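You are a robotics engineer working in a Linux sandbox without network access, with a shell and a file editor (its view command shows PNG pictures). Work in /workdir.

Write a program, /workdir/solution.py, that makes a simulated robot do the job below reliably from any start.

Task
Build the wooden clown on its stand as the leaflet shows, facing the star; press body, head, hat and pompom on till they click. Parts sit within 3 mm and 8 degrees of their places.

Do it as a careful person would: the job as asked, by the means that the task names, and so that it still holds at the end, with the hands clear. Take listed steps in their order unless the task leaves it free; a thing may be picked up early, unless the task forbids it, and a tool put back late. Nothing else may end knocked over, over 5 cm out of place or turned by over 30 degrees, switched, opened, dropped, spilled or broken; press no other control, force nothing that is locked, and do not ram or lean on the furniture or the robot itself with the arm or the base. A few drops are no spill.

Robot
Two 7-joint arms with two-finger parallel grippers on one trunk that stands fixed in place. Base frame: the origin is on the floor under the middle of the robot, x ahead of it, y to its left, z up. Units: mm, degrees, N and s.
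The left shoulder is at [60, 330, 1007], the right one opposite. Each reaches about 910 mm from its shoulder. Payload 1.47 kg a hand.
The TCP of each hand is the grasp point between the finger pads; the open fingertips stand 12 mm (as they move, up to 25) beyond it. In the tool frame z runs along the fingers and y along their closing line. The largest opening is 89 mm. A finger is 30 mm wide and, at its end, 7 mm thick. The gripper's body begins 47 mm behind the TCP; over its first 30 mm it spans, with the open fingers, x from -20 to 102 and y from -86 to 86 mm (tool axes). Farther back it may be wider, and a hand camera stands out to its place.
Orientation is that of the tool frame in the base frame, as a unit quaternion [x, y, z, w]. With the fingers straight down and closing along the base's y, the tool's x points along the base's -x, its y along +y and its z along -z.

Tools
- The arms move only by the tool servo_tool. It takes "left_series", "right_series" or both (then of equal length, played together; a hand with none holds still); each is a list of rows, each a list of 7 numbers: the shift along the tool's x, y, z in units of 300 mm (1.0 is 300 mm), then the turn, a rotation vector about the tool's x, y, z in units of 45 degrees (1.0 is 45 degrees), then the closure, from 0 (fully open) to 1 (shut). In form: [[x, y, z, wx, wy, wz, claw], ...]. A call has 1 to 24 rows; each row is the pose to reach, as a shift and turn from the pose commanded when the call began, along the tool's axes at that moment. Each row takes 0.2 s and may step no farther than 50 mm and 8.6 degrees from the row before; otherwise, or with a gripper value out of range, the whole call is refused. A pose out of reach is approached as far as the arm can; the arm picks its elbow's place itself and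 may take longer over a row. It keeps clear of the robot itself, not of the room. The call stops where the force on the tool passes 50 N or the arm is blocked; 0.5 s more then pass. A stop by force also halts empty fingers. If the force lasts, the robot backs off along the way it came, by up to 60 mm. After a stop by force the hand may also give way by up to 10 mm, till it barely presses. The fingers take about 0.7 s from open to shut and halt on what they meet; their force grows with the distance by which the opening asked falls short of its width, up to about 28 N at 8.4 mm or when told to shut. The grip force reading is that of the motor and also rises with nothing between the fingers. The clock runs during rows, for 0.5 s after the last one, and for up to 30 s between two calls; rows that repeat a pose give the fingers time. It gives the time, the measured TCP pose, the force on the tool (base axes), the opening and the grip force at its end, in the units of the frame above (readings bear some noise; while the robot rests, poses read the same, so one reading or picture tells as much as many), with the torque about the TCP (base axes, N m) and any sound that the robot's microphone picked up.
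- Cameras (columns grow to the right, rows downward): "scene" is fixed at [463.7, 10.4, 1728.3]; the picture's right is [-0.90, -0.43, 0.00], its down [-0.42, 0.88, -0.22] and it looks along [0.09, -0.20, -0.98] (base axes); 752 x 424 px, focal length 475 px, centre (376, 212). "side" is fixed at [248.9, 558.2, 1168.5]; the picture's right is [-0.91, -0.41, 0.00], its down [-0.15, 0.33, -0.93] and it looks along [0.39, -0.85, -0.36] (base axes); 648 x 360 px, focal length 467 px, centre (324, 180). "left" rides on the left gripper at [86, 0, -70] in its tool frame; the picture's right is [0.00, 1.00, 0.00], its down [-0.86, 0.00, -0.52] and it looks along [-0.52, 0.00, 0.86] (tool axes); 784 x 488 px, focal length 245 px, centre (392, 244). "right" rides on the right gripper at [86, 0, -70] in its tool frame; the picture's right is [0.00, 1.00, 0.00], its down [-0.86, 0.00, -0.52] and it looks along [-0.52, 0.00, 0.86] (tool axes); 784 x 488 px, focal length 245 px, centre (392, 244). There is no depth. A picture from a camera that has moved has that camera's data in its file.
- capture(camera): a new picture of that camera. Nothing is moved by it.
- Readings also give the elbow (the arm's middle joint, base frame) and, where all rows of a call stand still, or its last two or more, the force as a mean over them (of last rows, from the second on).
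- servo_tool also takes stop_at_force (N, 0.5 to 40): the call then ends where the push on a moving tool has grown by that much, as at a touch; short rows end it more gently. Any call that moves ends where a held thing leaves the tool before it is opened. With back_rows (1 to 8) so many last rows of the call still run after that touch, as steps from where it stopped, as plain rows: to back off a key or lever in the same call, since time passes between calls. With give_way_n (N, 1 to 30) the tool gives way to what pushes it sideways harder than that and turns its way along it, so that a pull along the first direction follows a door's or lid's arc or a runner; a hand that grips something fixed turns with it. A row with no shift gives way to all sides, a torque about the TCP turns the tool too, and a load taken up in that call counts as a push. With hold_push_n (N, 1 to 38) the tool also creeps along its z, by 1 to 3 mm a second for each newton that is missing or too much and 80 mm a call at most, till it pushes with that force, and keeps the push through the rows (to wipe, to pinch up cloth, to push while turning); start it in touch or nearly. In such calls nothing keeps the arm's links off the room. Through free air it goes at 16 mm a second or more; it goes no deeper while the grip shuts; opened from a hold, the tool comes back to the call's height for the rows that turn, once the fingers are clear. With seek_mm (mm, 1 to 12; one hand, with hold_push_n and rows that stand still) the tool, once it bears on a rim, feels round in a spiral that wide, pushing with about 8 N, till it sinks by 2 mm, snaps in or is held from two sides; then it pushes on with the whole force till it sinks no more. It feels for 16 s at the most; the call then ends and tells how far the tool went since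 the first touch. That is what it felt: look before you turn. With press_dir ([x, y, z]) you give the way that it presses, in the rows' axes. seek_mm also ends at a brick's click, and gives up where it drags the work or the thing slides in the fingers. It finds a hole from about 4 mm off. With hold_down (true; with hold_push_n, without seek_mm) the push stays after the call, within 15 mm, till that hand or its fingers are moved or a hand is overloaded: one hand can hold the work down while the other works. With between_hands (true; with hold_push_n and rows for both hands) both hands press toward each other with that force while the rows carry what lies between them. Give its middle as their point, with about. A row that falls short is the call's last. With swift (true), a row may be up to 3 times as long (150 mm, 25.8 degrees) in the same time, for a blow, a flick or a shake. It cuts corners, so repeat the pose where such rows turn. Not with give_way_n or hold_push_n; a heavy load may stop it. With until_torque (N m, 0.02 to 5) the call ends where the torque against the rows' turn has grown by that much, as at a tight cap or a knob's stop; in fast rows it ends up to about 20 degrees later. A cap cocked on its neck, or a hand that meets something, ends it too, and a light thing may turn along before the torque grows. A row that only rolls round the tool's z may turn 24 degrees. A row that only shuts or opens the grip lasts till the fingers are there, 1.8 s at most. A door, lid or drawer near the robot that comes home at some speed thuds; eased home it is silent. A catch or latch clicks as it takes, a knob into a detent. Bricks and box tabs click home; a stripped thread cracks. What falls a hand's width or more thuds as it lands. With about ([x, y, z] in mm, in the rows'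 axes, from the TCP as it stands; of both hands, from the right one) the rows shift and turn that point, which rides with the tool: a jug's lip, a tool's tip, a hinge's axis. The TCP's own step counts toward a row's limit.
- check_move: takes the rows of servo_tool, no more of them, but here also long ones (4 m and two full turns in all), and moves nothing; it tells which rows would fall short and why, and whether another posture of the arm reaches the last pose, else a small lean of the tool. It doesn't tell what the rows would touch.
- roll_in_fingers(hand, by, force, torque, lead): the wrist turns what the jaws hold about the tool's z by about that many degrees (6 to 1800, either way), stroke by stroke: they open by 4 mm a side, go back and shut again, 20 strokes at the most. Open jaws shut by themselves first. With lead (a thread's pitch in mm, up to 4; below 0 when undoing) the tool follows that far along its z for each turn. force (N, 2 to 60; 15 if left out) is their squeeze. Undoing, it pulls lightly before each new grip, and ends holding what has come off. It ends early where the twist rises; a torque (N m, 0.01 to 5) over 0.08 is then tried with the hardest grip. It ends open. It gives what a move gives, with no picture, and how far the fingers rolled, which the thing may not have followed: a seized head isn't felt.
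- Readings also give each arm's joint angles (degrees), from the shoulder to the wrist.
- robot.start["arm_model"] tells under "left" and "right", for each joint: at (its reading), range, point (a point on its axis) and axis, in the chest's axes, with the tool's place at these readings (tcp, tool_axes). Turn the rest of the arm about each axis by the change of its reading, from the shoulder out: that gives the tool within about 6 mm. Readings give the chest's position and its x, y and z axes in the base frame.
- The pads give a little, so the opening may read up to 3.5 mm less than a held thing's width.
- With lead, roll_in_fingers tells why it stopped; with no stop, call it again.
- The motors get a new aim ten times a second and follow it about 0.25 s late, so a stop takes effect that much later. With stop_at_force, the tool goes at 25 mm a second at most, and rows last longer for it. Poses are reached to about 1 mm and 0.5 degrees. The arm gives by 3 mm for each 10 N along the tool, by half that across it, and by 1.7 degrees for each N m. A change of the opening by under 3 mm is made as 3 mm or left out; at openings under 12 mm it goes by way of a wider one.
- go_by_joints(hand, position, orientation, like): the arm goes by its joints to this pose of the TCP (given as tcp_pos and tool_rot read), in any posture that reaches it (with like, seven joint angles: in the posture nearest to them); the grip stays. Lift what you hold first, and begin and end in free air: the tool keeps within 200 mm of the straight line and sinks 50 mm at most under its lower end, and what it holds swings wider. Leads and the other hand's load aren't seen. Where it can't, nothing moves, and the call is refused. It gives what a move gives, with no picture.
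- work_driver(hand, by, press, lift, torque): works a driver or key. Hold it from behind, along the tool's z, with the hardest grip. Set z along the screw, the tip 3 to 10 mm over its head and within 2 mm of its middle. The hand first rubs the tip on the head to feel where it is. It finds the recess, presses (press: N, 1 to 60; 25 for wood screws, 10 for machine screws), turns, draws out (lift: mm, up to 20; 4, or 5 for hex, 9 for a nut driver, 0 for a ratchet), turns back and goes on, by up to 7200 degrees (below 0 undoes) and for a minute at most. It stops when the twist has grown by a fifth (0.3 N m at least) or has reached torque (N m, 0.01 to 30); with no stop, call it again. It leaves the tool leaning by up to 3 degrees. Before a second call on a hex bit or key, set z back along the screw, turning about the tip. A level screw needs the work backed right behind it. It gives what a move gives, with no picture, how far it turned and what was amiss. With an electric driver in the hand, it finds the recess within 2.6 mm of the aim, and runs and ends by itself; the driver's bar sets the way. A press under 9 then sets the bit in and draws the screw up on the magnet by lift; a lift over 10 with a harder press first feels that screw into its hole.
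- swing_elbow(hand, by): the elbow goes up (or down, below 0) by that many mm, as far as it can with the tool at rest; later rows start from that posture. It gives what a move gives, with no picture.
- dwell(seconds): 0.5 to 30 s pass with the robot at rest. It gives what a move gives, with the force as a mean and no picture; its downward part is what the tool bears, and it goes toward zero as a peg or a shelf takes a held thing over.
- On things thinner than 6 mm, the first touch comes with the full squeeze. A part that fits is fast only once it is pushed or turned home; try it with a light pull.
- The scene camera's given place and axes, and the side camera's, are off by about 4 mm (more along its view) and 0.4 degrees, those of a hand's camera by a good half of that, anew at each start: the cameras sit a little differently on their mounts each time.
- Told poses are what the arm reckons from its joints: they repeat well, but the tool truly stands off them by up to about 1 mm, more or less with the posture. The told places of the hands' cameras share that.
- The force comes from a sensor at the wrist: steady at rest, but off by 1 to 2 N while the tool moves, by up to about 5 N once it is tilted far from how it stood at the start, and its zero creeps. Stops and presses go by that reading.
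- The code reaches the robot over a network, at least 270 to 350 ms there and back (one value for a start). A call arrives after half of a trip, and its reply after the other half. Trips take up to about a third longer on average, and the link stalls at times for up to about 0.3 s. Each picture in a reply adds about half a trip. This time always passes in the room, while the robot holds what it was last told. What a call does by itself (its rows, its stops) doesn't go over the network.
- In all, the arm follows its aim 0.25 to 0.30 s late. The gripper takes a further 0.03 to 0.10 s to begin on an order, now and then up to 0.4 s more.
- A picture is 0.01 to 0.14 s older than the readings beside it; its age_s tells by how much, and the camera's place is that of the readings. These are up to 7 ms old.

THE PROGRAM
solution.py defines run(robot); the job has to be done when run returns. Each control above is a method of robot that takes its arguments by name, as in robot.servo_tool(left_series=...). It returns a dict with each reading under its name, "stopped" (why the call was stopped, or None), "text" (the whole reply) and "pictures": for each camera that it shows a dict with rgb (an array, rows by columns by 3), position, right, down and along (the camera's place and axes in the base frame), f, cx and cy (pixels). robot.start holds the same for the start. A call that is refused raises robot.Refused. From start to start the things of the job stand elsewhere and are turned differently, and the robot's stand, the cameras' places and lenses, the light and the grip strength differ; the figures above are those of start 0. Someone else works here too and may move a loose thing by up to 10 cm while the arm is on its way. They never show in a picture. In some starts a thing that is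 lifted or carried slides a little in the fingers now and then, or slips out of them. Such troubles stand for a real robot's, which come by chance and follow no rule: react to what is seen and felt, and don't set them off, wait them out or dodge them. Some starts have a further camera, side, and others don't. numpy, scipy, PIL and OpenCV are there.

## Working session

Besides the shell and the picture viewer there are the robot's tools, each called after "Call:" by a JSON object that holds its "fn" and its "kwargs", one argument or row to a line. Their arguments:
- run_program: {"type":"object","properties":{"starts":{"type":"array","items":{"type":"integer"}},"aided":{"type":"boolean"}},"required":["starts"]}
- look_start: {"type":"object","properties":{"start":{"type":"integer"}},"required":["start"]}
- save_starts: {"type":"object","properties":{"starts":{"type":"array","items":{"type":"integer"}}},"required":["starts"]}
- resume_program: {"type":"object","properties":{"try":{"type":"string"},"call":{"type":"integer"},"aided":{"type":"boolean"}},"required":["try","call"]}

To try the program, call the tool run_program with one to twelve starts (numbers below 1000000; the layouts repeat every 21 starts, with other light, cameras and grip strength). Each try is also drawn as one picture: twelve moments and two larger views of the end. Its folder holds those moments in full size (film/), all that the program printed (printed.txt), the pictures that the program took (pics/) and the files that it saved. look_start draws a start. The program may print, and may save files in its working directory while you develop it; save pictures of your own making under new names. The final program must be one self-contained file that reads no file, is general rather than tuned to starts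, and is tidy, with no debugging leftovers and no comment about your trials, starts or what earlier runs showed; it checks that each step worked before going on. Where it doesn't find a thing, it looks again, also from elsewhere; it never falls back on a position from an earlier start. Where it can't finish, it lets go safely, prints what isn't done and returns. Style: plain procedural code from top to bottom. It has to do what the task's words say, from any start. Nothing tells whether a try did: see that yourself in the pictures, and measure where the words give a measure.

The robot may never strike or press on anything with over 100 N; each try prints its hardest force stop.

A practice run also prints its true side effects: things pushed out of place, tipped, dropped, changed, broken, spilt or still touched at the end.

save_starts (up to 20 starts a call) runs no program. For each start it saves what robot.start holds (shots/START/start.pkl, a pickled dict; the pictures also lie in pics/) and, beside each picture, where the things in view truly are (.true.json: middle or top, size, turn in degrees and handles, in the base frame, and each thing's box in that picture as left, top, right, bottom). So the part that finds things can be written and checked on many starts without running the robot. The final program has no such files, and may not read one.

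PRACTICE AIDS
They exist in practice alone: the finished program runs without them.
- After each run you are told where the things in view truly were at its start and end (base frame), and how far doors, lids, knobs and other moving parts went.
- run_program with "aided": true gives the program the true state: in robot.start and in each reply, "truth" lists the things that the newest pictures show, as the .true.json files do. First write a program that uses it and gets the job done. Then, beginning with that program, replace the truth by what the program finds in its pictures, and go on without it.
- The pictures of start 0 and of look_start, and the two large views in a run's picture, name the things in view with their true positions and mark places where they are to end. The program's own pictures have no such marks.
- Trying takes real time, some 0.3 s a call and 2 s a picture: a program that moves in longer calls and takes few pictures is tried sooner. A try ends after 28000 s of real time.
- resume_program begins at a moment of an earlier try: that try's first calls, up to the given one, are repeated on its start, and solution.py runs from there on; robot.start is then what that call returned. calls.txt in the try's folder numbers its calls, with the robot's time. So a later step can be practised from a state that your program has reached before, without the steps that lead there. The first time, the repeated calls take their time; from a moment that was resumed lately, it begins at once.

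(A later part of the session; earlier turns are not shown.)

Call:
{"fn": "run_program", "kwargs": {
  "starts": [44,31,35,37,45,49,52,57,59,61],
  "aided": true
}}

```text
start 44: the program ran to its end; ended at 2046 s after 1168 calls; force stops 0; side effects: none; picture: runs/020_start44/film.png
truly, at the start (base frame, mm): doll stand middle [680.0, -122.0, 777.0], turned -96.0 degrees; clown shoe middle [568.0, 151.0, 747.0], turned 13.0 degrees; ankle frill middle [528.0, -79.0, 744.0], turned 133.0 degrees; striped leg bead middle [815.0, 58.0, 752.0], turned -47.0 degrees; clown arm middle [615.0, -28.0, 750.0], turned 7.0 degrees; clown shoe middle [545.0, -156.0, 747.0], turned -36.0 degrees; ankle frill middle [582.0, -44.0, 744.0], turned 42.0 degrees; striped leg bead middle [682.0, -5.0, 752.0], turned -60.0 degrees; clown arm middle [726.0, -37.0, 750.0], turned -46.0 degrees; neck ruff middle [578.0, -306.0, 744.0], turned -85.0 degrees; yarn hair ring middle [585.0, -232.0, 744.0], turned -106.0 degrees; wooden balloon middle [725.0, 67.0, 801.0], turned -90.0 degrees; clown body middle [758.0, -255.0, 759.0], turned 90.0 degrees; clown head middle [713.0, -326.0, 756.0], turned 66.0 degrees; clown hat middle [548.0, -388.0, 756.0], turned 32.0 degrees; pompom middle [648.0, 124.0, 748.0], turned 103.0 degrees
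truly, at the end (base frame, mm): doll stand middle [678.0, -124.0, 777.0], turned -97.0 degrees; clown shoe middle [669.0, -108.0, 760.0], turned -97.0 degrees; ankle frill middle [676.0, -139.0, 771.0], turned 104.0 degrees; striped leg bead middle [679.0, -109.0, 787.0], turned -176.0 degrees; clown arm middle [682.0, -87.0, 840.0], turned 84.0 degrees; clown shoe middle [666.0, -138.0, 760.0], turned -97.0 degrees; ankle frill middle [680.0, -109.0, 771.0], turned -46.0 degrees; striped leg bead middle [676.0, -139.0, 787.0], turned 34.0 degrees; clown arm middle [674.0, -161.0, 840.0], turned -95.0 degrees; neck ruff middle [678.0, -124.0, 857.0], turned 54.0 degrees; yarn hair ring middle [678.0, -124.0, 905.0], turned -90.0 degrees; wooden balloon middle [697.0, -170.0, 800.0], turned 173.0 degrees; clown body middle [678.0, -124.0, 837.0], turned -97.0 degrees; clown head middle [675.0, -124.0, 891.0], turned -99.0 degrees; clown hat middle [678.0, -124.0, 926.0], turned 180.0 degrees; pompom middle [678.0, -124.0, 943.0], turned 55.0 degrees
the shoe has slid in the fingers
the arm has slid in the fingers
the stand is not where it was
the clown is built

start 31: the program ran to its end; ended at 2096 s after 1193 calls; force stops 0; side effects: none; picture: runs/020_start31/film.png
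truly, at the start (base frame, mm): doll stand middle [698.0, -131.0, 777.0], turned -89.0 degrees; clown shoe middle [577.0, -15.0, 747.0], turned -2.0 degrees; ankle frill middle [563.0, -169.0, 744.0], turned 151.0 degrees; striped leg bead middle [522.0, -66.0, 752.0], turned -155.0 degrees; clown arm middle [715.0, 70.0, 750.0], turned 127.0 degrees; clown shoe middle [544.0, -218.0, 747.0], turned -102.0 degrees; ankle frill middle [597.0, -88.0, 744.0], turned -163.0 degrees; striped leg bead middle [806.0, -165.0, 752.0], turned -71.0 degrees; clown arm middle [646.0, 143.0, 757.0], turned -36.0 degrees; neck ruff middle [725.0, -369.0, 744.0], turned -32.0 degrees; yarn hair ring middle [742.0, -237.0, 744.0], turned 69.0 degrees; wooden balloon middle [725.0, 117.0, 801.0], turned -90.0 degrees; clown body middle [819.0, -14.0, 759.0], turned 102.0 degrees; clown head middle [531.0, -317.0, 756.0], turned 96.0 degrees; clown hat middle [643.0, -262.0, 756.0], turned -94.0 degrees; pompom middle [646.0, 197.0, 748.0], turned -110.0 degrees
truly, at the end (base frame, mm): doll stand middle [701.0, -128.0, 777.0], turned -89.0 degrees; clown shoe middle [691.0, -143.0, 760.0], turned -94.0 degrees; ankle frill middle [701.0, -113.0, 771.0], turned -172.0 degrees; striped leg bead middle [701.0, -143.0, 787.0], turned -115.0 degrees; clown arm middle [701.0, -166.0, 840.0], turned -90.0 degrees; clown shoe middle [690.0, -114.0, 760.0], turned -90.0 degrees; ankle frill middle [701.0, -144.0, 771.0], turned -42.0 degrees; striped leg bead middle [701.0, -113.0, 787.0], turned -18.0 degrees; clown arm middle [700.0, -91.0, 840.0], turned 93.0 degrees; neck ruff middle [701.0, -128.0, 857.0], turned 72.0 degrees; yarn hair ring middle [702.0, -128.0, 905.0], turned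 -19.0 degrees; wooden balloon middle [734.0, -174.0, 800.0], turned -16.0 degrees; clown body middle [701.0, -128.0, 837.0], turned -89.0 degrees; clown head middle [698.0, -128.0, 891.0], turned -93.0 degrees; clown hat middle [702.0, -128.0, 926.0], turned 12.0 degrees; pompom middle [702.0, -128.0, 943.0], turned -123.0 degrees
the bead is not where it was
the arm has slid in the fingers
the arm missed its peg
no hand gets at the shoe in its place
the left hand got no hold of the arm
the clown is built

start 35: the program ran to its end; ended at 1721 s after 974 calls; force stops 0; side effects: none; picture: runs/020_start35/film.png
truly, at the start (base frame, mm): doll stand middle [683.0, -47.0, 777.0], turned -1.0 degrees; clown shoe middle [800.0, -13.0, 747.0], turned 53.0 degrees; ankle frill middle [566.0, 57.0, 744.0], turned 85.0 degrees; striped leg bead middle [542.0, 210.0, 752.0], turned -62.0 degrees; clown arm middle [582.0, 113.0, 757.0], turned 100.0 degrees; clown shoe middle [520.0, 74.0, 747.0], turned -171.0 degrees; ankle frill middle [562.0, -62.0, 744.0], turned -31.0 degrees; striped leg bead middle [569.0, 3.0, 752.0], turned 166.0 degrees; clown arm middle [663.0, 160.0, 752.0], turned -10.0 degrees; neck ruff middle [750.0, -272.0, 744.0], turned 125.0 degrees; yarn hair ring middle [733.0, -183.0, 744.0], turned 23.0 degrees; wooden balloon middle [725.0, 117.0, 801.0], turned -90.0 degrees; clown body middle [615.0, -153.0, 759.0], turned 114.0 degrees; clown head middle [812.0, 101.0, 756.0], turned 47.0 degrees; clown hat middle [692.0, -346.0, 756.0], turned 130.0 degrees; pompom middle [826.0, -118.0, 748.0], turned 77.0 degrees
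truly, at the end (base frame, mm): doll stand middle [683.0, -48.0, 777.0], turned -2.0 degrees; clown shoe middle [668.0, -58.0, 760.0], turned -1.0 degrees; ankle frill middle [697.0, -48.0, 771.0], turned 118.0 degrees; striped leg bead middle [668.0, -47.0, 787.0], turned 44.0 degrees; clown arm middle [720.0, -49.0, 840.0], turned -3.0 degrees; clown shoe middle [698.0, -59.0, 760.0], turned -2.0 degrees; ankle frill middle [668.0, -47.0, 771.0], turned -55.0 degrees; striped leg bead middle [698.0, -48.0, 787.0], turned -159.0 degrees; clown arm middle [645.0, -46.0, 840.0], turned 177.0 degrees; neck ruff middle [683.0, -47.0, 857.0], turned 127.0 degrees; yarn hair ring middle [683.0, -47.0, 905.0], turned 55.0 degrees; wooden balloon middle [729.0, -21.0, 800.0], turned -123.0 degrees; clown body middle [683.0, -48.0, 837.0], turned -2.0 degrees; clown head middle [683.0, -51.0, 891.0], turned -2.0 degrees; clown hat middle [683.0, -48.0, 926.0], turned -129.0 degrees; pompom middle [683.0, -48.0, 943.0], turned 33.0 degrees
the body has slid in the fingers
the clown is built

start 37: the program ran to its end; ended at 2254 s after 1246 calls; force stops 0; side effects: none; picture: runs/020_start37/film.png
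truly, at the start (base frame, mm): doll stand middle [697.0, -9.0, 777.0], turned -94.0 degrees; clown shoe middle [540.0, 28.0, 747.0], turned -29.0 degrees; ankle frill middle [810.0, 207.0, 744.0], turned -77.0 degrees; striped leg bead middle [551.0, -54.0, 752.0], turned -32.0 degrees; clown arm middle [746.0, -33.0, 751.0], turned -92.0 degrees; clown shoe middle [734.0, -120.0, 747.0], turned -157.0 degrees; ankle frill middle [645.0, -347.0, 744.0], turned 74.0 degrees; striped leg bead middle [563.0, 206.0, 752.0], turned -29.0 degrees; clown arm middle [800.0, -183.0, 748.0], turned -21.0 degrees; neck ruff middle [767.0, -210.0, 744.0], turned 103.0 degrees; yarn hair ring middle [644.0, -246.0, 744.0], turned -81.0 degrees; wooden balloon middle [725.0, 117.0, 801.0], turned -90.0 degrees; clown body middle [758.0, -343.0, 759.0], turned -49.0 degrees; clown head middle [639.0, -107.0, 756.0], turned 50.0 degrees; clown hat middle [540.0, -123.0, 756.0], turned 13.0 degrees; pompom middle [574.0, -305.0, 748.0], turned 149.0 degrees
truly, at the end (base frame, mm): doll stand middle [694.0, -5.0, 777.0], turned -96.0 degrees; clown shoe middle [686.0, 11.0, 760.0], turned -97.0 degrees; ankle frill middle [693.0, -19.0, 771.0], turned -108.0 degrees; striped leg bead middle [693.0, -20.0, 787.0], turned -31.0 degrees; clown arm middle [698.0, 33.0, 840.0], turned 85.0 degrees; clown shoe middle [683.0, -18.0, 760.0], turned -95.0 degrees; ankle frill middle [696.0, 10.0, 771.0], turned 111.0 degrees; striped leg bead middle [696.0, 10.0, 787.0], turned 8.0 degrees; clown arm middle [691.0, -42.0, 840.0], turned -94.0 degrees; neck ruff middle [694.0, -4.0, 857.0], turned 122.0 degrees; yarn hair ring middle [694.0, -4.0, 905.0], turned -104.0 degrees; wooden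 balloon middle [723.0, -46.0, 800.0], turned 10.0 degrees; clown body middle [694.0, -5.0, 837.0], turned -96.0 degrees; clown head middle [691.0, -4.0, 891.0], turned -95.0 degrees; clown hat middle [694.0, -5.0, 926.0], turned -3.0 degrees; pompom middle [694.0, -5.0, 943.0], turned -69.0 degrees
the body slipped out of the right hand
the body slipped out of the right hand
the body has slid in the fingers
the right hand got no hold of the arm
the ruff slipped out of the right hand
the head slipped out of the right hand
the clown is built

start 45: the program ran to its end; ended at 2269 s after 1246 calls; force stops 0; side effects: none; picture: runs/020_start45/film.png
truly, at the start (base frame, mm): doll stand middle [700.0, -95.0, 777.0], turned -90.0 degrees; clown shoe middle [631.0, -101.0, 747.0], turned 0.0 degrees; ankle frill middle [499.0, -104.0, 744.0], turned 89.0 degrees; striped leg bead middle [550.0, -195.0, 752.0], turned 173.0 degrees; clown arm middle [573.0, 175.0, 745.0], turned 116.0 degrees; clown shoe middle [777.0, 5.0, 747.0], turned 13.0 degrees; ankle frill middle [790.0, -111.0, 744.0], turned 124.0 degrees; striped leg bead middle [698.0, -230.0, 752.0], turned 25.0 degrees; clown arm middle [610.0, 106.0, 747.0], turned -3.0 degrees; neck ruff middle [688.0, -403.0, 744.0], turned -39.0 degrees; yarn hair ring middle [759.0, -294.0, 744.0], turned -136.0 degrees; wooden balloon middle [725.0, 67.0, 801.0], turned -90.0 degrees; clown body middle [571.0, -117.0, 759.0], turned 178.0 degrees; clown head middle [776.0, -229.0, 756.0], turned -41.0 degrees; clown hat middle [616.0, -296.0, 756.0], turned -162.0 degrees; pompom middle [764.0, -372.0, 748.0], turned 48.0 degrees
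truly, at the end (base frame, mm): doll stand middle [702.0, -90.0, 777.0], turned -88.0 degrees; clown shoe middle [693.0, -105.0, 760.0], turned -88.0 degrees; ankle frill middle [701.0, -75.0, 771.0], turned 84.0 degrees; striped leg bead middle [702.0, -75.0, 787.0], turned 90.0 degrees; clown arm middle [702.0, -53.0, 840.0], turned 88.0 degrees; clown shoe middle [691.0, -76.0, 760.0], turned -88.0 degrees; ankle frill middle [703.0, -105.0, 771.0], turned 70.0 degrees; striped leg bead middle [703.0, -105.0, 787.0], turned -10.0 degrees; clown arm middle [704.0, -128.0, 840.0], turned -87.0 degrees; neck ruff middle [701.0, -90.0, 857.0], turned 102.0 degrees; yarn hair ring middle [702.0, -90.0, 905.0], turned -158.0 degrees; wooden balloon middle [728.0, -130.0, 800.0], turned 32.0 degrees; clown body middle [702.0, -90.0, 837.0], turned -88.0 degrees; clown head middle [699.0, -90.0, 891.0], turned -88.0 degrees; clown hat middle [702.0, -90.0, 926.0], turned -123.0 degrees; pompom middle [702.0, -90.0, 943.0], turned 139.0 degrees
the arm has slid in the fingers
the arm has slid in the fingers
the arm has slid in the fingers
the arm has slid in the fingers
the arm has slid in the fingers
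the head has slid in the fingers
the clown is built

start 49: the program ran to its end; ended at 1607 s after 953 calls; force stops 0; side effects: none; picture: runs/020_start49/film.png
truly, at the start (base frame, mm): doll stand middle [631.0, -70.0, 777.0], turned 158.0 degrees; clown shoe middle [518.0, -112.0, 747.0], turned -65.0 degrees; ankle frill middle [632.0, -171.0, 744.0], turned -98.0 degrees; striped leg bead middle [592.0, 30.0, 752.0], turned -10.0 degrees; clown arm middle [530.0, 112.0, 745.0], turned -9.0 degrees; clown shoe middle [768.0, -54.0, 747.0], turned -170.0 degrees; ankle frill middle [755.0, -305.0, 744.0], turned 45.0 degrees; striped leg bead middle [781.0, -168.0, 752.0], turned -26.0 degrees; clown arm middle [639.0, 124.0, 750.0], turned 70.0 degrees; neck ruff middle [527.0, -270.0, 744.0], turned -81.0 degrees; yarn hair ring middle [539.0, -342.0, 744.0], turned -176.0 degrees; wooden balloon middle [725.0, 67.0, 801.0], turned -90.0 degrees; clown body middle [790.0, 21.0, 759.0], turned -2.0 degrees; clown head middle [606.0, -265.0, 756.0], turned 174.0 degrees; clown hat middle [705.0, -173.0, 756.0], turned 108.0 degrees; pompom middle [715.0, -390.0, 748.0], turned -99.0 degrees
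truly, at the end (base frame, mm): doll stand middle [633.0, -66.0, 777.0], turned 156.0 degrees; clown shoe middle [651.0, -64.0, 760.0], turned 156.0 degrees; ankle frill middle [620.0, -60.0, 771.0], turned -119.0 degrees; striped leg bead middle [646.0, -73.0, 787.0], turned 29.0 degrees; clown arm middle [668.0, -81.0, 840.0], turned -22.0 degrees; clown shoe middle [623.0, -52.0, 760.0], turned 156.0 degrees; ankle frill middle [647.0, -73.0, 771.0], turned -21.0 degrees; striped leg bead middle [619.0, -61.0, 787.0], turned -151.0 degrees; clown arm middle [599.0, -51.0, 840.0], turned 156.0 degrees; neck ruff middle [633.0, -66.0, 857.0], turned -53.0 degrees; yarn hair ring middle [634.0, -66.0, 905.0], turned 156.0 degrees; wooden balloon middle [580.0, -73.0, 800.0], turned -55.0 degrees; clown body middle [633.0, -66.0, 837.0], turned 156.0 degrees; clown head middle [634.0, -64.0, 891.0], turned 158.0 degrees; clown hat middle [634.0, -66.0, 926.0], turned 167.0 degrees; pompom middle [634.0, -66.0, 943.0], turned 79.0 degrees
the clown is built

start 52: the program ran to its end; ended at 1695 s after 968 calls; force stops 0; side effects: none; picture: runs/020_start52/film.png
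truly, at the start (base frame, mm): doll stand middle [698.0, -131.0, 777.0], turned -89.0 degrees; clown shoe middle [577.0, -15.0, 747.0], turned -2.0 degrees; ankle frill middle [563.0, -169.0, 744.0], turned 151.0 degrees; striped leg bead middle [522.0, -66.0, 752.0], turned -155.0 degrees; clown arm middle [715.0, 70.0, 750.0], turned 127.0 degrees; clown shoe middle [544.0, -218.0, 747.0], turned -102.0 degrees; ankle frill middle [597.0, -88.0, 744.0], turned -163.0 degrees; striped leg bead middle [806.0, -165.0, 752.0], turned -71.0 degrees; clown arm middle [646.0, 143.0, 757.0], turned -36.0 degrees; neck ruff middle [725.0, -369.0, 744.0], turned -32.0 degrees; yarn hair ring middle [742.0, -237.0, 744.0], turned 69.0 degrees; wooden balloon middle [725.0, 117.0, 801.0], turned -90.0 degrees; clown body middle [819.0, -14.0, 759.0], turned 102.0 degrees; clown head middle [531.0, -317.0, 756.0], turned 96.0 degrees; clown hat middle [643.0, -262.0, 756.0], turned -94.0 degrees; pompom middle [646.0, 197.0, 748.0], turned -110.0 degrees
truly, at the end (base frame, mm): doll stand middle [699.0, -134.0, 777.0], turned -90.0 degrees; clown shoe middle [688.0, -119.0, 760.0], turned -90.0 degrees; ankle frill middle [699.0, -149.0, 771.0], turned -55.0 degrees; striped leg bead middle [699.0, -119.0, 787.0], turned 179.0 degrees; clown arm middle [699.0, -172.0, 840.0], turned -89.0 degrees; clown shoe middle [688.0, -149.0, 760.0], turned -90.0 degrees; ankle frill middle [699.0, -119.0, 771.0], turned -176.0 degrees; striped leg bead middle [699.0, -149.0, 787.0], turned -44.0 degrees; clown arm middle [698.0, -97.0, 840.0], turned 91.0 degrees; neck ruff middle [698.0, -134.0, 857.0], turned 62.0 degrees; yarn hair ring middle [698.0, -134.0, 905.0], turned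 25.0 degrees; wooden balloon middle [731.0, -173.0, 800.0], turned -14.0 degrees; clown body middle [699.0, -134.0, 837.0], turned -89.0 degrees; clown head middle [696.0, -134.0, 891.0], turned -89.0 degrees; clown hat middle [698.0, -134.0, 926.0], turned 14.0 degrees; pompom middle [698.0, -134.0, 943.0], turned -130.0 degrees
the arm has slid in the fingers
the arm missed its peg
no free way for the right arm
the clown is built

start 57: the program ran to its end; ended at 2063 s after 1112 calls; force stops 0; side effects: none; picture: runs/020_start57/film.png
truly, at the start (base frame, mm): doll stand middle [677.0, -88.0, 777.0], turned 83.0 degrees; clown shoe middle [634.0, 41.0, 747.0], turned 145.0 degrees; ankle frill middle [530.0, -19.0, 744.0], turned -177.0 degrees; striped leg bead middle [587.0, -159.0, 752.0], turned -102.0 degrees; clown arm middle [651.0, 171.0, 752.0], turned -83.0 degrees; clown shoe middle [651.0, -345.0, 747.0], turned -179.0 degrees; ankle frill middle [557.0, 195.0, 744.0], turned -168.0 degrees; striped leg bead middle [508.0, 53.0, 752.0], turned -98.0 degrees; clown arm middle [849.0, 10.0, 747.0], turned 72.0 degrees; neck ruff middle [764.0, -244.0, 744.0], turned 33.0 degrees; yarn hair ring middle [808.0, -164.0, 744.0], turned 0.0 degrees; wooden balloon middle [725.0, 117.0, 801.0], turned -90.0 degrees; clown body middle [811.0, -344.0, 759.0], turned -93.0 degrees; clown head middle [664.0, -209.0, 756.0], turned 107.0 degrees; clown hat middle [564.0, -273.0, 756.0], turned 72.0 degrees; pompom middle [729.0, 66.0, 748.0], turned 66.0 degrees
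truly, at the end (base frame, mm): doll stand middle [681.0, -86.0, 777.0], turned 85.0 degrees; clown shoe middle [689.0, -102.0, 760.0], turned 84.0 degrees; ankle frill middle [682.0, -71.0, 771.0], turned -132.0 degrees; striped leg bead middle [681.0, -71.0, 787.0], turned -104.0 degrees; clown arm middle [677.0, -123.0, 840.0], turned -96.0 degrees; clown shoe middle [692.0, -72.0, 760.0], turned 84.0 degrees; ankle frill middle [679.0, -101.0, 771.0], turned 118.0 degrees; striped leg bead middle [679.0, -100.0, 787.0], turned 172.0 degrees; clown arm middle [685.0, -48.0, 840.0], turned 84.0 degrees; neck ruff middle [680.0, -86.0, 857.0], turned -75.0 degrees; yarn hair ring middle [681.0, -85.0, 905.0], turned -67.0 degrees; wooden balloon middle [657.0, -42.0, 800.0], turned -123.0 degrees; clown body middle [681.0, -86.0, 837.0], turned 85.0 degrees; clown head middle [684.0, -86.0, 891.0], turned 85.0 degrees; clown hat middle [681.0, -85.0, 926.0], turned -135.0 degrees; pompom middle [681.0, -85.0, 943.0], turned 53.0 degrees
no free way for the right arm
no free way for the right arm
no free way for the right arm
no free way for the right arm
no free way for the right arm
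no free way for the right arm
the clown is built

start 59: the program ran to its end; ended at 1893 s after 1002 calls; force stops 0; side effects: none; picture: runs/020_start59/film.png
truly, at the start (base frame, mm): doll stand middle [700.0, -45.0, 777.0], turned -90.0 degrees; clown shoe middle [610.0, -250.0, 747.0], turned -44.0 degrees; ankle frill middle [803.0, -79.0, 744.0], turned -38.0 degrees; striped leg bead middle [570.0, 214.0, 752.0], turned 0.0 degrees; clown arm middle [780.0, 76.0, 745.0], turned -27.0 degrees; clown shoe middle [648.0, -194.0, 747.0], turned -111.0 degrees; ankle frill middle [587.0, -82.0, 744.0], turned -11.0 degrees; striped leg bead middle [792.0, 4.0, 752.0], turned 10.0 degrees; clown arm middle [544.0, 4.0, 752.0], turned -138.0 degrees; neck ruff middle [533.0, -169.0, 744.0], turned -109.0 degrees; yarn hair ring middle [748.0, -162.0, 744.0], turned 138.0 degrees; wooden balloon middle [725.0, 117.0, 801.0], turned -90.0 degrees; clown body middle [589.0, -341.0, 759.0], turned 6.0 degrees; clown head middle [686.0, -332.0, 756.0], turned -136.0 degrees; clown hat middle [517.0, -243.0, 756.0], turned -70.0 degrees; pompom middle [727.0, 55.0, 748.0], turned -21.0 degrees
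truly, at the end (base frame, mm): doll stand middle [700.0, -45.0, 777.0], turned -89.0 degrees; clown shoe middle [690.0, -60.0, 760.0], turned -90.0 degrees; ankle frill middle [700.0, -60.0, 771.0], turned -3.0 degrees; striped leg bead middle [700.0, -30.0, 787.0], turned 20.0 degrees; clown arm middle [701.0, -83.0, 840.0], turned -87.0 degrees; clown shoe middle [689.0, -31.0, 760.0], turned -90.0 degrees; ankle frill middle [700.0, -30.0, 771.0], turned 6.0 degrees; striped leg bead middle [700.0, -60.0, 787.0], turned 32.0 degrees; clown arm middle [700.0, -7.0, 840.0], turned 90.0 degrees; neck ruff middle [700.0, -45.0, 857.0], turned 43.0 degrees; yarn hair ring middle [700.0, -44.0, 905.0], turned 82.0 degrees; wooden balloon middle [726.0, -83.0, 800.0], turned 14.0 degrees; clown body middle [700.0, -45.0, 837.0], turned -90.0 degrees; clown head middle [697.0, -45.0, 891.0], turned -90.0 degrees; clown hat middle [701.0, -44.0, 926.0], turned 66.0 degrees; pompom middle [701.0, -44.0, 943.0], turned 65.0 degrees
the clown is built

start 61: the program ran to its end; ended at 1986 s after 1128 calls; force stops 0; side effects: none; picture: runs/020_start61/film.png
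truly, at the start (base frame, mm): doll stand middle [756.0, 7.0, 777.0], turned 45.0 degrees; clown shoe middle [667.0, -113.0, 747.0], turned -119.0 degrees; ankle frill middle [645.0, -61.0, 744.0], turned -110.0 degrees; striped leg bead middle [603.0, -11.0, 752.0], turned -124.0 degrees; clown arm middle [844.0, 162.0, 751.0], turned 102.0 degrees; clown shoe middle [631.0, -176.0, 747.0], turned -101.0 degrees; ankle frill middle [532.0, 47.0, 744.0], turned -51.0 degrees; striped leg bead middle [567.0, 181.0, 752.0], turned 113.0 degrees; clown arm middle [524.0, -235.0, 745.0], turned -51.0 degrees; neck ruff middle [585.0, -78.0, 744.0], turned 92.0 degrees; yarn hair ring middle [742.0, -211.0, 744.0], turned -34.0 degrees; wooden balloon middle [725.0, 117.0, 801.0], turned -90.0 degrees; clown body middle [688.0, -367.0, 759.0], turned 127.0 degrees; clown head middle [644.0, -238.0, 756.0], turned 52.0 degrees; clown hat middle [740.0, -140.0, 756.0], turned 129.0 degrees; pompom middle [551.0, -13.0, 748.0], turned -109.0 degrees
truly, at the end (base frame, mm): doll stand middle [756.0, 7.0, 777.0], turned 45.0 degrees; clown shoe middle [752.0, -11.0, 760.0], turned 45.0 degrees; ankle frill middle [745.0, -4.0, 771.0], turned -145.0 degrees; striped leg bead middle [745.0, -4.0, 787.0], turned -53.0 degrees; clown arm middle [782.0, 33.0, 840.0], turned 44.0 degrees; clown shoe middle [773.0, 11.0, 760.0], turned 44.0 degrees; ankle frill middle [766.0, 17.0, 771.0], turned 88.0 degrees; striped leg bead middle [766.0, 18.0, 787.0], turned 89.0 degrees; clown arm middle [728.0, -19.0, 840.0], turned -136.0 degrees; neck ruff middle [756.0, 6.0, 857.0], turned 85.0 degrees; yarn hair ring middle [756.0, 7.0, 905.0], turned -33.0 degrees; wooden balloon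 middle [769.0, 58.0, 800.0], turned 156.0 degrees; clown body middle [756.0, 7.0, 837.0], turned 44.0 degrees; clown head middle [758.0, 5.0, 891.0], turned 44.0 degrees; clown hat middle [756.0, 7.0, 926.0], turned 164.0 degrees; pompom middle [756.0, 7.0, 943.0], turned -152.0 degrees
the right hand got no hold of the frill
the body is not where it was
the arm has slid in the fingers
the clown is built
```

```bash
cd /workdir; ls runs/020_start44 | grep -v "^p[0-9]"; cat runs/020_start44/printed.txt; tail -3 runs/020_start44/calls.txt | cut -c1-300; ./lg 020_start57 0 | grep -n -B3 -A3 "no free way" | head -70
```

```text
calls.txt
film
film.png
log.txt
pics
printed.txt
solution.py
the shoe has slid in the fingers
the arm has slid in the fingers
the stand is not where it was
the clown is built
1166 2038.7 s capture
1167 2044.5 s go_by_joints
1168 2045.8 s dwell
54-[1612|279] SEAT hat side 1.6 height -0.0 tilt 1.8 spin 0.0 None TRUE [ 2.1 -0.8 186. ] tilt 2 yaw 141
55-[1642|285] == pompom pick right tilt 45 
56-[1670|286] == pompom mount right tilt 45 
57:[1672|288] SETBACK no free way for the right arm
58-[1672|288] == pompom mount right tilt 45 
59:[1672|290] SETBACK no free way for the right arm
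60-[1672|290] == pompom mount right tilt 45 
61:[1672|292] SETBACK no free way for the right arm
62-[1672|319] == pompom set down right tilt 45 
63:[1672|321] SETBACK no free way for the right arm
64-[1672|345] == pompom set down right tilt 45 
65:[1672|347] SETBACK no free way for the right arm
66-[1672|371] == pompom set down right tilt 45 
67:[1672|373] SETBACK no free way for the right arm
68-[1744|380] found again pompom [ 602.7 -184.6 746.7] score 1.72 <err [ 0.7 0.4 -0.1] tilt 0/0 yaw 0>
69-[1765|386] == pompom pick right tilt 30 
70-[1785|386] == pompom mount right tilt 30 
```

```bash
cd /workdir && ./lg 020_start31 0 | sed -n 18,75p
```

```text
[482|98] SEAT bead side 0.4 height -0.1 tilt 0.6 spin 0.0 None TRUE [15. 0.7 47. ] tilt 0 yaw -25
[482|100] == bead pick right tilt 15 
[507|100] == bead mount right tilt 15 
[545|105] SEAT bead side 0.3 height -0.2 tilt 0.3 spin 0.0 None TRUE [-15. 0.3 47. ] tilt 0 yaw 72
[545|119] == body pick left tilt 45 
[586|120] == body pass right tilt 30 
[619|123] == body mount right tilt 30 
[678|127] HEARD snap
[678|127] pressed F [-2.6 -1.4 16.2] moved [ 0.5 -0.1 -1.6] asked [ -3.2 -1.6 -15.4] CLICK
[683|128] SEAT body side 0.2 height 0.3 tilt 0.2 spin -0.0 None TRUE [ 0. 0. 97.] tilt 0 yaw 0
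[712|140] == arm pick left tilt 10 
[738|140] SETBACK the arm has slid in the fingers
[738|143] == arm pass right tilt 30 
[770|147] == arm mount right tilt 30 
[816|152] SEAT arm side 0.4 height 0.5 tilt 4.1 spin 0.2 None TRUE [ 38. 0.3 100. ] tilt 5 yaw 1
[848|159] == arm pick left tilt 23 
[869|160] == arm mount left tilt 17 
[922|167] SETBACK the arm missed its peg
[922|169] == arm pass right tilt 150 
[958|173] == arm pass left tilt 45 
[987|177] == arm mount left tilt 45 
[1032|181] SEAT arm side 0.3 height -0.3 tilt 2.5 spin 0.6 None TRUE [-38. -0.3 100. ] tilt 5 yaw -178
[1032|185] == ruff pick right tilt 45 
[1059|186] == ruff mount right tilt 45 
[1106|191] SEAT ruff side 0.4 height 0.5 tilt 0.4 spin 0.0 None TRUE [ -0. -1. 117.] tilt 1 yaw 161
[1141|216] == head pick left tilt 30 
[1184|216] == head pass right tilt 30 
[1216|220] == head mount right tilt 30 
[1296|227] pressed F [ 0.7 -0.9 16.7] moved [ 2. -0.4 -7.2] asked [ -2.3 -0.8 -24.2] 
[1302|228] SEAT head side 0.8 height 3.0 tilt 4.1 spin 2.4 has not clicked TRUE [ 1. -0. 155.] tilt 4 yaw 3
[1335|232] SEAT head side 0.1 height 3.1 tilt 4.3 spin 2.5 has not clicked TRUE [ 1. -0. 155.] tilt 4 yaw 3
[1366|232] HEARD snap
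[1366|232] pressed F [-1.6 0.7 24.9] moved [ 0.2 2.6 -5.3] asked [ -3.5 0.8 -28.6] CLICK
[1395|235] SEAT head side 0.4 height -0.5 tilt 4.4 spin -4.2 None TRUE [ -0. -1. 151.] tilt 5 yaw -4
[1395|238] == hair pick right tilt 30 
[1417|238] == hair mount right tilt 30 
[1468|243] SEAT hair side 1.6 height -0.3 tilt 1.2 spin 0.0 None TRUE [ 0. 2. 165.] tilt 2 yaw 70
[1494|250] == hat pick right tilt 45 
[1514|251] == hat mount right tilt 45 
[1561|256] HEARD snap
[1561|256] pressed F [-1.6 0. 4.9] moved [ 0.2 -0.6 -1.1] asked [ 0.2 -0. -4.4] CLICK
[1566|256] SEAT hat side 0.4 height 0.6 tilt 1.7 spin 0.0 None TRUE [ 0. 2. 186.] tilt 2 yaw 101
[1597|262] == pompom pick right tilt 45 
[1622|262] == pompom mount right tilt 45 
[1660|266] HEARD snap
[1660|266] pressed F [ 0.1 -0.1 3.9] moved [ 0. -0.6 -1.4] asked [-0.1 0.1 -4.4] CLICK
[1664|267] SEAT pompom side 0.5 height -0.7 tilt 0.2 spin 0.0 None TRUE [ 0. 1. 203.] tilt 1 yaw -33
[1664|280] == balloon pick right tilt 56 
[1706|281] == balloon mount right tilt 60 
[1756|288] SEAT balloon side 0.2 height 1.0 tilt 0.2 spin 0.0 None TRUE [41.5 28.3 60. ] tilt 0 yaw 71
[1779|290] SEAT pompom side 0.1 height -0.9 tilt 0.2 spin 0.0 None TRUE [ 0. 1. 203.] tilt 1 yaw -34
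[1804|293] SEAT balloon side 1.8 height 0.9 tilt 0.9 spin 0.0 None TRUE [41.5 28.3 60. ] tilt 0 yaw 71
[1804|293] SEAT head side 1.2 height 0.6 tilt 0.9 spin -4.4 None TRUE [ -0. -2. 151.] tilt 1 yaw -4
[1804|294] SEAT shoe side 0.5 height -0.1 tilt 1.4 spin -0.3 None TRUE [-14.2 -9.8 20. ] tilt 0 yaw 0
[1804|294] SEAT shoe side 0.5 height -0.0 tilt 1.8 spin -5.9 sits askew TRUE [14.8 -9.3 20. ] tilt 0 yaw -5
[1804|294] SEAT arm side 1.1 height 2.4 tilt 5.0 spin 1.7 sits askew TRUE [ 38. 1.3 100. ] tilt 6 yaw 1
[1804|295] SEAT arm side 1.0 height 2.3 tilt 4.2 spin 2.1 None TRUE [-38. -0.3 100. ] tilt 6 yaw -178
[1825|297] SEAT shoe side 0.5 height -0.3 tilt 0.8 spin -4.6 sits askew TRUE [14.8 -9.3 20. ] tilt 0 yaw -5
```

```bash
cd /workdir && for r in runs/020* runs/019* runs/018_start28; do echo "$r: $(grep -E 'fitted balloon|descended balloon|SEAT balloon' $r/log.txt | grep -B1 -A2 'descended balloon' | tail -4 | sed -E 's/stand 0.*//; s/size \[[^]]*\]//; s/\[[0-9|]+\]//; s/  +/ /g; s/fitted balloon [0-9.\/]+//; s/yaw [-0-9]+//g; s/spin 0.0//' | sed -n '1p;2p;4p' | tr '\n' '|' | cut -c1-250) $(grep '== balloon mount' $r/log.txt | tail -1 | sed 's/.*mount//')"; done
```

```text
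runs/020_start31:   <err [ 1.2 -0.7 1.1] tilt 0/1 > | descended balloon side 0.3 height 1.2 of 0 tilt 0.1  hand [-0.1 0.1 1.3] F [1.8 1.4 0.4]| SEAT balloon side 0.2 height 1.0 tilt 0.2  None TRUE [41.5 28.3 60. ] tilt 0 |  right tilt 60 width 4.9
runs/020_start35:   <err [-0.1 0.1 1.3] tilt 0/0 > | descended balloon side 0.3 height 1.5 of 0 tilt 0.3  hand [ 0.8 -0. 1.3] F [-0.5 0.2 3. ]| SEAT balloon side 0.6 height 1.0 tilt 3.6  None TRUE [45. 28.6 60. ] tilt 4 |  left tilt 45 width 4.9
runs/020_start37:   <err [ 0.5 -0.8 1.3] tilt 0/0 > | descended balloon side 0.8 height 1.1 of 0 tilt 0.4  hand [ 0.5 -0.2 1.3] F [0.3 0.1 1.1]| SEAT balloon side 0.4 height 0.8 tilt 4.9  None TRUE [39.3 32.6 60. ] tilt 5 |  right tilt 60 width 4.9
runs/020_start44:   <err [ 0.2 -0.2 0.5] tilt 0/0 > | descended balloon side 0.3 height 1.0 of 0 tilt 0.0  hand [ 0.1 -0.5 1. ] F [-2. -0.2 2.2]| SEAT balloon side 0.8 height 1.0 tilt 4.0  None TRUE [42.3 24.3 60. ] tilt 4 |  right tilt 75 width 4.9
runs/020_start45:   <err [ 0.8 -1.1 1.4] tilt 0/1 > | descended balloon side 0.8 height 1.7 of 0 tilt 0.3  hand [1. 0.4 1.6] F [0.7 0.3 0.9]| SEAT balloon side 0.9 height 2.2 tilt 4.3  sits askew TRUE [40.9 24.6 60. ] tilt 4 |  right tilt 60 width 4.9
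runs/020_start49:   <err [0.1 0.1 1.2] tilt 1/1 > | descended balloon side 1.4 height 2.2 of 0 tilt 1.2  hand [0.1 0.7 1.6] F [ 0.3 -0.2 1.3]| SEAT balloon side 1.8 height 1.1 tilt 4.3  None TRUE [45.6 28. 60. ] tilt 4 |  right tilt 45 width 4.9
runs/020_start52:   <err [-0.2 -0.3 0.6] tilt 0/0 > | descended balloon side 0.3 height 0.9 of 0 tilt 0.1  hand [-0.4 0.1 0.8] F [ 0.2 -0.4 0.8]| SEAT balloon side 1.0 height 1.0 tilt 5.8  None TRUE [39. 32. 60.] tilt 6 |  right tilt 59 width 4.9
runs/020_start57:   <err [0.4 0.1 2.9] tilt 1/1 > | descended balloon side 0.4 height 2.8 of 0 tilt 0.6  hand [ 0.9 -0.2 1.2] F [-0.1 -1.2 4.7]| SEAT balloon side 0.4 height 1.2 tilt 1.2  None TRUE [41.7 27.7 60. ] tilt 1 |  right tilt 45 width 4.9
runs/020_start59:   <err [-0.1 -0. 0.7] tilt 0/0 > | descended balloon side 0.7 height 1.0 of 0 tilt 0.4  hand [0.3 0.4 0.8] F [ 0.2 -0.2 -0.6]| SEAT balloon side 0.5 height 1.5 tilt 5.5  None TRUE [38.4 25.3 60. ] tilt 6 |  right tilt 60 width 4.9
runs/020_start61:   <err [0.2 0.5 0.8] tilt 1/1 > | descended balloon side 0.8 height 2.0 of 0 tilt 0.6  hand [-0.5 0.3 1.6] F [ 1. -0.4 0.5]| SEAT balloon side 0.7 height 0.5 tilt 3.9  None TRUE [45.3 26.9 60. ] tilt 4 |  left tilt 45 width 4.9
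runs/019_start42:   <err [-0.9 2. 1.7] tilt 1/1 > | descended balloon side 3.2 height 1.3 of 0 tilt 1.5  hand [-0.1 -0.1 1.4] F [ 1.3 -0.2 0.4]| SEAT balloon side 0.1 height 0.9 tilt 3.8  None TRUE [42.3 25.8 60. ] tilt 4 |  right tilt 45 width 4.9
runs/019_start43:   <err [ 0.4 -0.2 1.2] tilt 0/0 > | descended balloon side 0.2 height 1.4 of 0 tilt 0.2  hand [-0.4 -0.4 1.7] F [ 0.4 1.7 -0.6]| SEAT balloon side 0.2 height 1.0 tilt 3.6  None TRUE [41.7 24.3 60. ] tilt 4 |  right tilt 45 width 4.9
runs/019_start44:  
runs/019_start46:   <err [-0.7 0.1 1.8] tilt 1/0 > | descended balloon side 1.1 height 1.7 of 0 tilt 1.2  hand [ 0.3 -0.4 1.5] F [ 0.2 -2.6 3. ]| SEAT balloon side 1.6 height 0.4 tilt 5.0  None TRUE [41.5 31.9 60. ] tilt 5 |  right tilt 45 width 4.9
runs/019_start47:   <err [ 0.5 -0.6 1.1] tilt 0/0 > | descended balloon side 0.5 height 1.1 of 0 tilt 0.4  hand [-0.2 -0.2 1.3] F [0.2 0.6 1.6]| SEAT balloon side 1.3 height 1.4 tilt 6.8  None TRUE [37.3 33. 60. ] tilt 7 |  right tilt 60 width 4.9
runs/019_start48:   <err [ 0.1 -0.3 1.8] tilt 1/0 > | descended balloon side 1.4 height 1.9 of 0 tilt 0.6  hand [ 0.4 -0.5 1.8] F [-0.4 -0.2 2. ]| SEAT balloon side 0.9 height 0.6 tilt 4.0  None TRUE [42.1 30.8 60. ] tilt 4 |  right tilt 45 width 4.9
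runs/019_start50:   <err [-0.1 -0.5 -0.1] tilt 0/1 > | descended balloon side 0.4 height 0.6 of 0 tilt 0.3  hand [0. 0.5 0.4] F [-0.2 1.5 1.7]| SEAT balloon side 0.7 height 0.8 tilt 4.9  None TRUE [39. 32. 60.] tilt 5 |  right tilt 60 width 4.9
runs/019_start51:   <err [0.5 0.3 1.9] tilt 0/0 > | descended balloon side 0.5 height 1.6 of 0 tilt 0.1  hand [0.7 0.2 1.6] F [-0.5 -0.2 -0.6]| SEAT balloon side 0.7 height 1.3 tilt 5.8  None TRUE [46.3 25.3 60. ] tilt 6 |  right tilt 60 width 4.9
runs/019_start53:   <err [ 0.5 -1. 1.2] tilt 0/1 > | descended balloon side 0.4 height 1.4 of 0 tilt 0.5  hand [ 0.6 -0.1 1.3] F [ 1.7 -0.3 -0.7]| SEAT balloon side 0.8 height 1.2 tilt 4.8  None TRUE [46.5 27.8 60. ] tilt 5 |  right tilt 60 width 4.9
runs/019_start54:   <err [-0.5 -0.1 1.3] tilt 0/0 > | descended balloon side 0.4 height 1.5 of 0 tilt 0.2  hand [-0.2 -0.6 1.6] F [-0.2 0.9 1.9]| SEAT balloon side 0.6 height 1.2 tilt 4.1  None TRUE [42.4 32.7 60. ] tilt 4 |  right tilt 60 width 4.9
runs/018_start28:   <err [0.3 0.2 2.5] tilt 1/1 > | descended balloon side 2.7 height 2.7 of 0 tilt 0.7  hand [-0.5 0.1 2.4] F [-0.2 -1.7 2.5]| SEAT balloon side 0.9 height 0.6 tilt 1.8  None TRUE [42.1 26.7 60. ] tilt 2 |  right tilt 48 width 4.9
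```

```bash
cd /workdir && for s in 44 59 35; do ./lg 020_start$s 2 | grep -B4 -A6 "descended balloon" | cut -c1-150 | grep -v rival; t=$(grep "descended balloon" runs/020_start$s/log.txt | tail -1 | sed -E 's/\[([0-9]+).*/\1/'); awk -v t=$t '$2>t-3 && $2<t+4' runs/020_start$s/calls.txt; done; cat build.py
```

```text
[1866|324] hold balloon 2 support 0.91 of 193 score 1.41 shift [-0. -0. 0.] turn [ 0.1 0. -0.1] <err [ 0.2 -0.3 0.5] tilt 0/0 yaw 0> 
[1866|325] fitted balloon 0.90/193 <err [ 0.2 -0.2 0.5] tilt 0/0 yaw 0> stand 0.95/155 <err [ 0.1 0.1 -0.4] tilt 0/0 yaw 0> spread [0.2 0.3 0.3 0.2 0.
[1866|325] descended balloon side 0.3 height 1.0 of 0 tilt 0.0 spin 0.0 hand [ 0.1 -0.5 1. ] F [-2. -0.2 2.2]
[1869|325] glide right [ 694.1 -187.3 784.6] err [ 0.1 0.1 -0.8] F [-1.4 -0.5 0.7] w 12.8 
[1871|325] glide right [ 677.7 -227.4 796.4] err [-0.5 0.3 0.1] F [-0.6 -0.2 0.3] w 12.8 
[1871|325] picture p261 right balloon mount
[1871|325] picture p262 left balloon mount
[1871|325] fitted balloon 0.88/269 <err [ 1.3 -0.2 0.4] tilt 4/4 yaw 0> stand 0.96/173 <err [ 0.5 0.4 -0.4] tilt 0/0 yaw 0> spread [0.3 0.4 0.3 0.4 0.
[1871|325] SEAT balloon side 0.8 height 1.0 tilt 4.0 spin 0.0 None TRUE [42.3 24.3 60. ] size [27.0, 27.0, 115.0] tilt 4 yaw -90
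1064 1864.6 s servo_tool
1065 1865.8 s servo_tool
1066 1866.1 s capture
1067 1866.7 s capture
1068 1868.8 s servo_tool
[1825|374] hold balloon 2 support 0.89 of 181 score 1.28 shift [ 0. -0.1 -0.1] turn [-0.1 -0.1 0.1] <err [-0.1 -0. 0.7] tilt 0/0 yaw 0> 
[1825|375] fitted balloon 0.89/182 <err [-0.1 -0. 0.7] tilt 0/0 yaw 0> stand 0.88/123 <err [ 0.3 -0.6 -0.2] tilt 0/0 yaw -0> spread [0.3 0.2 0.3 0.2 0
[1825|375] descended balloon side 0.7 height 1.0 of 0 tilt 0.4 spin 0.0 hand [0.3 0.4 0.8] F [ 0.2 -0.2 -0.6]
[1828|375] glide right [ 728.2 -105.9 788. ] err [-0.3 -0.2 -0.8] F [ 0.6 0. -2. ] w 12.7 
[1830|375] glide right [ 728.2 -144.6 811.1] err [0.4 0. 0.2] F [ 0.6 0.1 -1.8] w 12.7 
[1830|375] picture p232 right balloon mount
[1830|375] picture p233 left balloon mount
[1830|375] fitted balloon 0.91/260 <err [-0.1 -1.2 1. ] tilt 5/6 yaw 0> stand 0.91/158 <err [ 0.5 -1.5 -0.1] tilt 0/0 yaw -0> spread [0.3 0.4 0.3 0.4 
[1830|375] SEAT balloon side 0.5 height 1.5 tilt 5.5 spin 0.0 None TRUE [38.4 25.3 60. ] size [27.0, 27.0, 115.0] tilt 6 yaw 103
959 1823.5 s servo_tool
960 1824.8 s servo_tool
961 1825.1 s capture
962 1825.7 s capture
963 1828.0 s servo_tool
[1647|281] hold balloon 2 support 0.86 of 155 score 1.15 shift [ 0.3 0.2 -0. ] turn [-0.6 0.1 -0.4] <err [-0.1 0. 1.3] tilt 0/0 yaw 0> 
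[1647|282] fitted balloon 0.87/154 <err [-0.1 0.1 1.3] tilt 0/0 yaw 0> stand 0.91/98 <err [-0.4 0.8 -0.2] tilt 0/0 yaw 0> spread [0.3 0.4 0.3 0.9 0.5 
[1647|282] descended balloon side 0.3 height 1.5 of 0 tilt 0.3 spin 0.0 hand [ 0.8 -0. 1.3] F [-0.5 0.2 3. ]
[1651|282] glide left [721.5 -5.3 794.6] err [-0. -0.4 -0.5] F [0. 0. 0.5] w 12.8 
[1652|282] glide left [713. 25. 827.1] err [-0.2 0. 0.3] F [0.1 0. 0.2] w 12.8 
[1652|282] picture p232 left balloon mount
[1652|282] picture p233 right balloon mount
[1652|282] fitted balloon 0.93/187 <err [-0.4 0.6 0.6] tilt 4/4 yaw 0> stand 0.94/126 <err [-0.4 0.5 -0.2] tilt 0/0 yaw -0> spread [0.3 0.3 0.4 0.4 0.
[1652|282] SEAT balloon side 0.6 height 1.0 tilt 3.6 spin 0.0 None TRUE [45. 28.6 60. ] size [27.0, 27.0, 115.0] tilt 4 yaw -121
932 1645.0 s servo_tool
933 1646.3 s servo_tool
934 1647.4 s servo_tool
935 1647.7 s capture
936 1648.2 s capture
937 1650.7 s servo_tool
import sys,glob
final='final' in sys.argv
extra=[a for a in sys.argv[1:] if a.endswith('.py')]
parts=[]
for m in sorted(glob.glob('/workdir/src/*.py'))+extra:
    L=open(m).read().split('\n')
    if final: L=[l for l in L if not l.rstrip().endswith('# DEV')]
    t='\n'.join(L).strip('\n')
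    if t: parts.append(t)
open('/workdir/solution.py','w').write('\n\n\n'.join(parts)+'\n')
compile(open('/workdir/solution.py').read(),'solution.py','exec')
print(sum(p.count('\n')+3 for p in parts),'lines')
```

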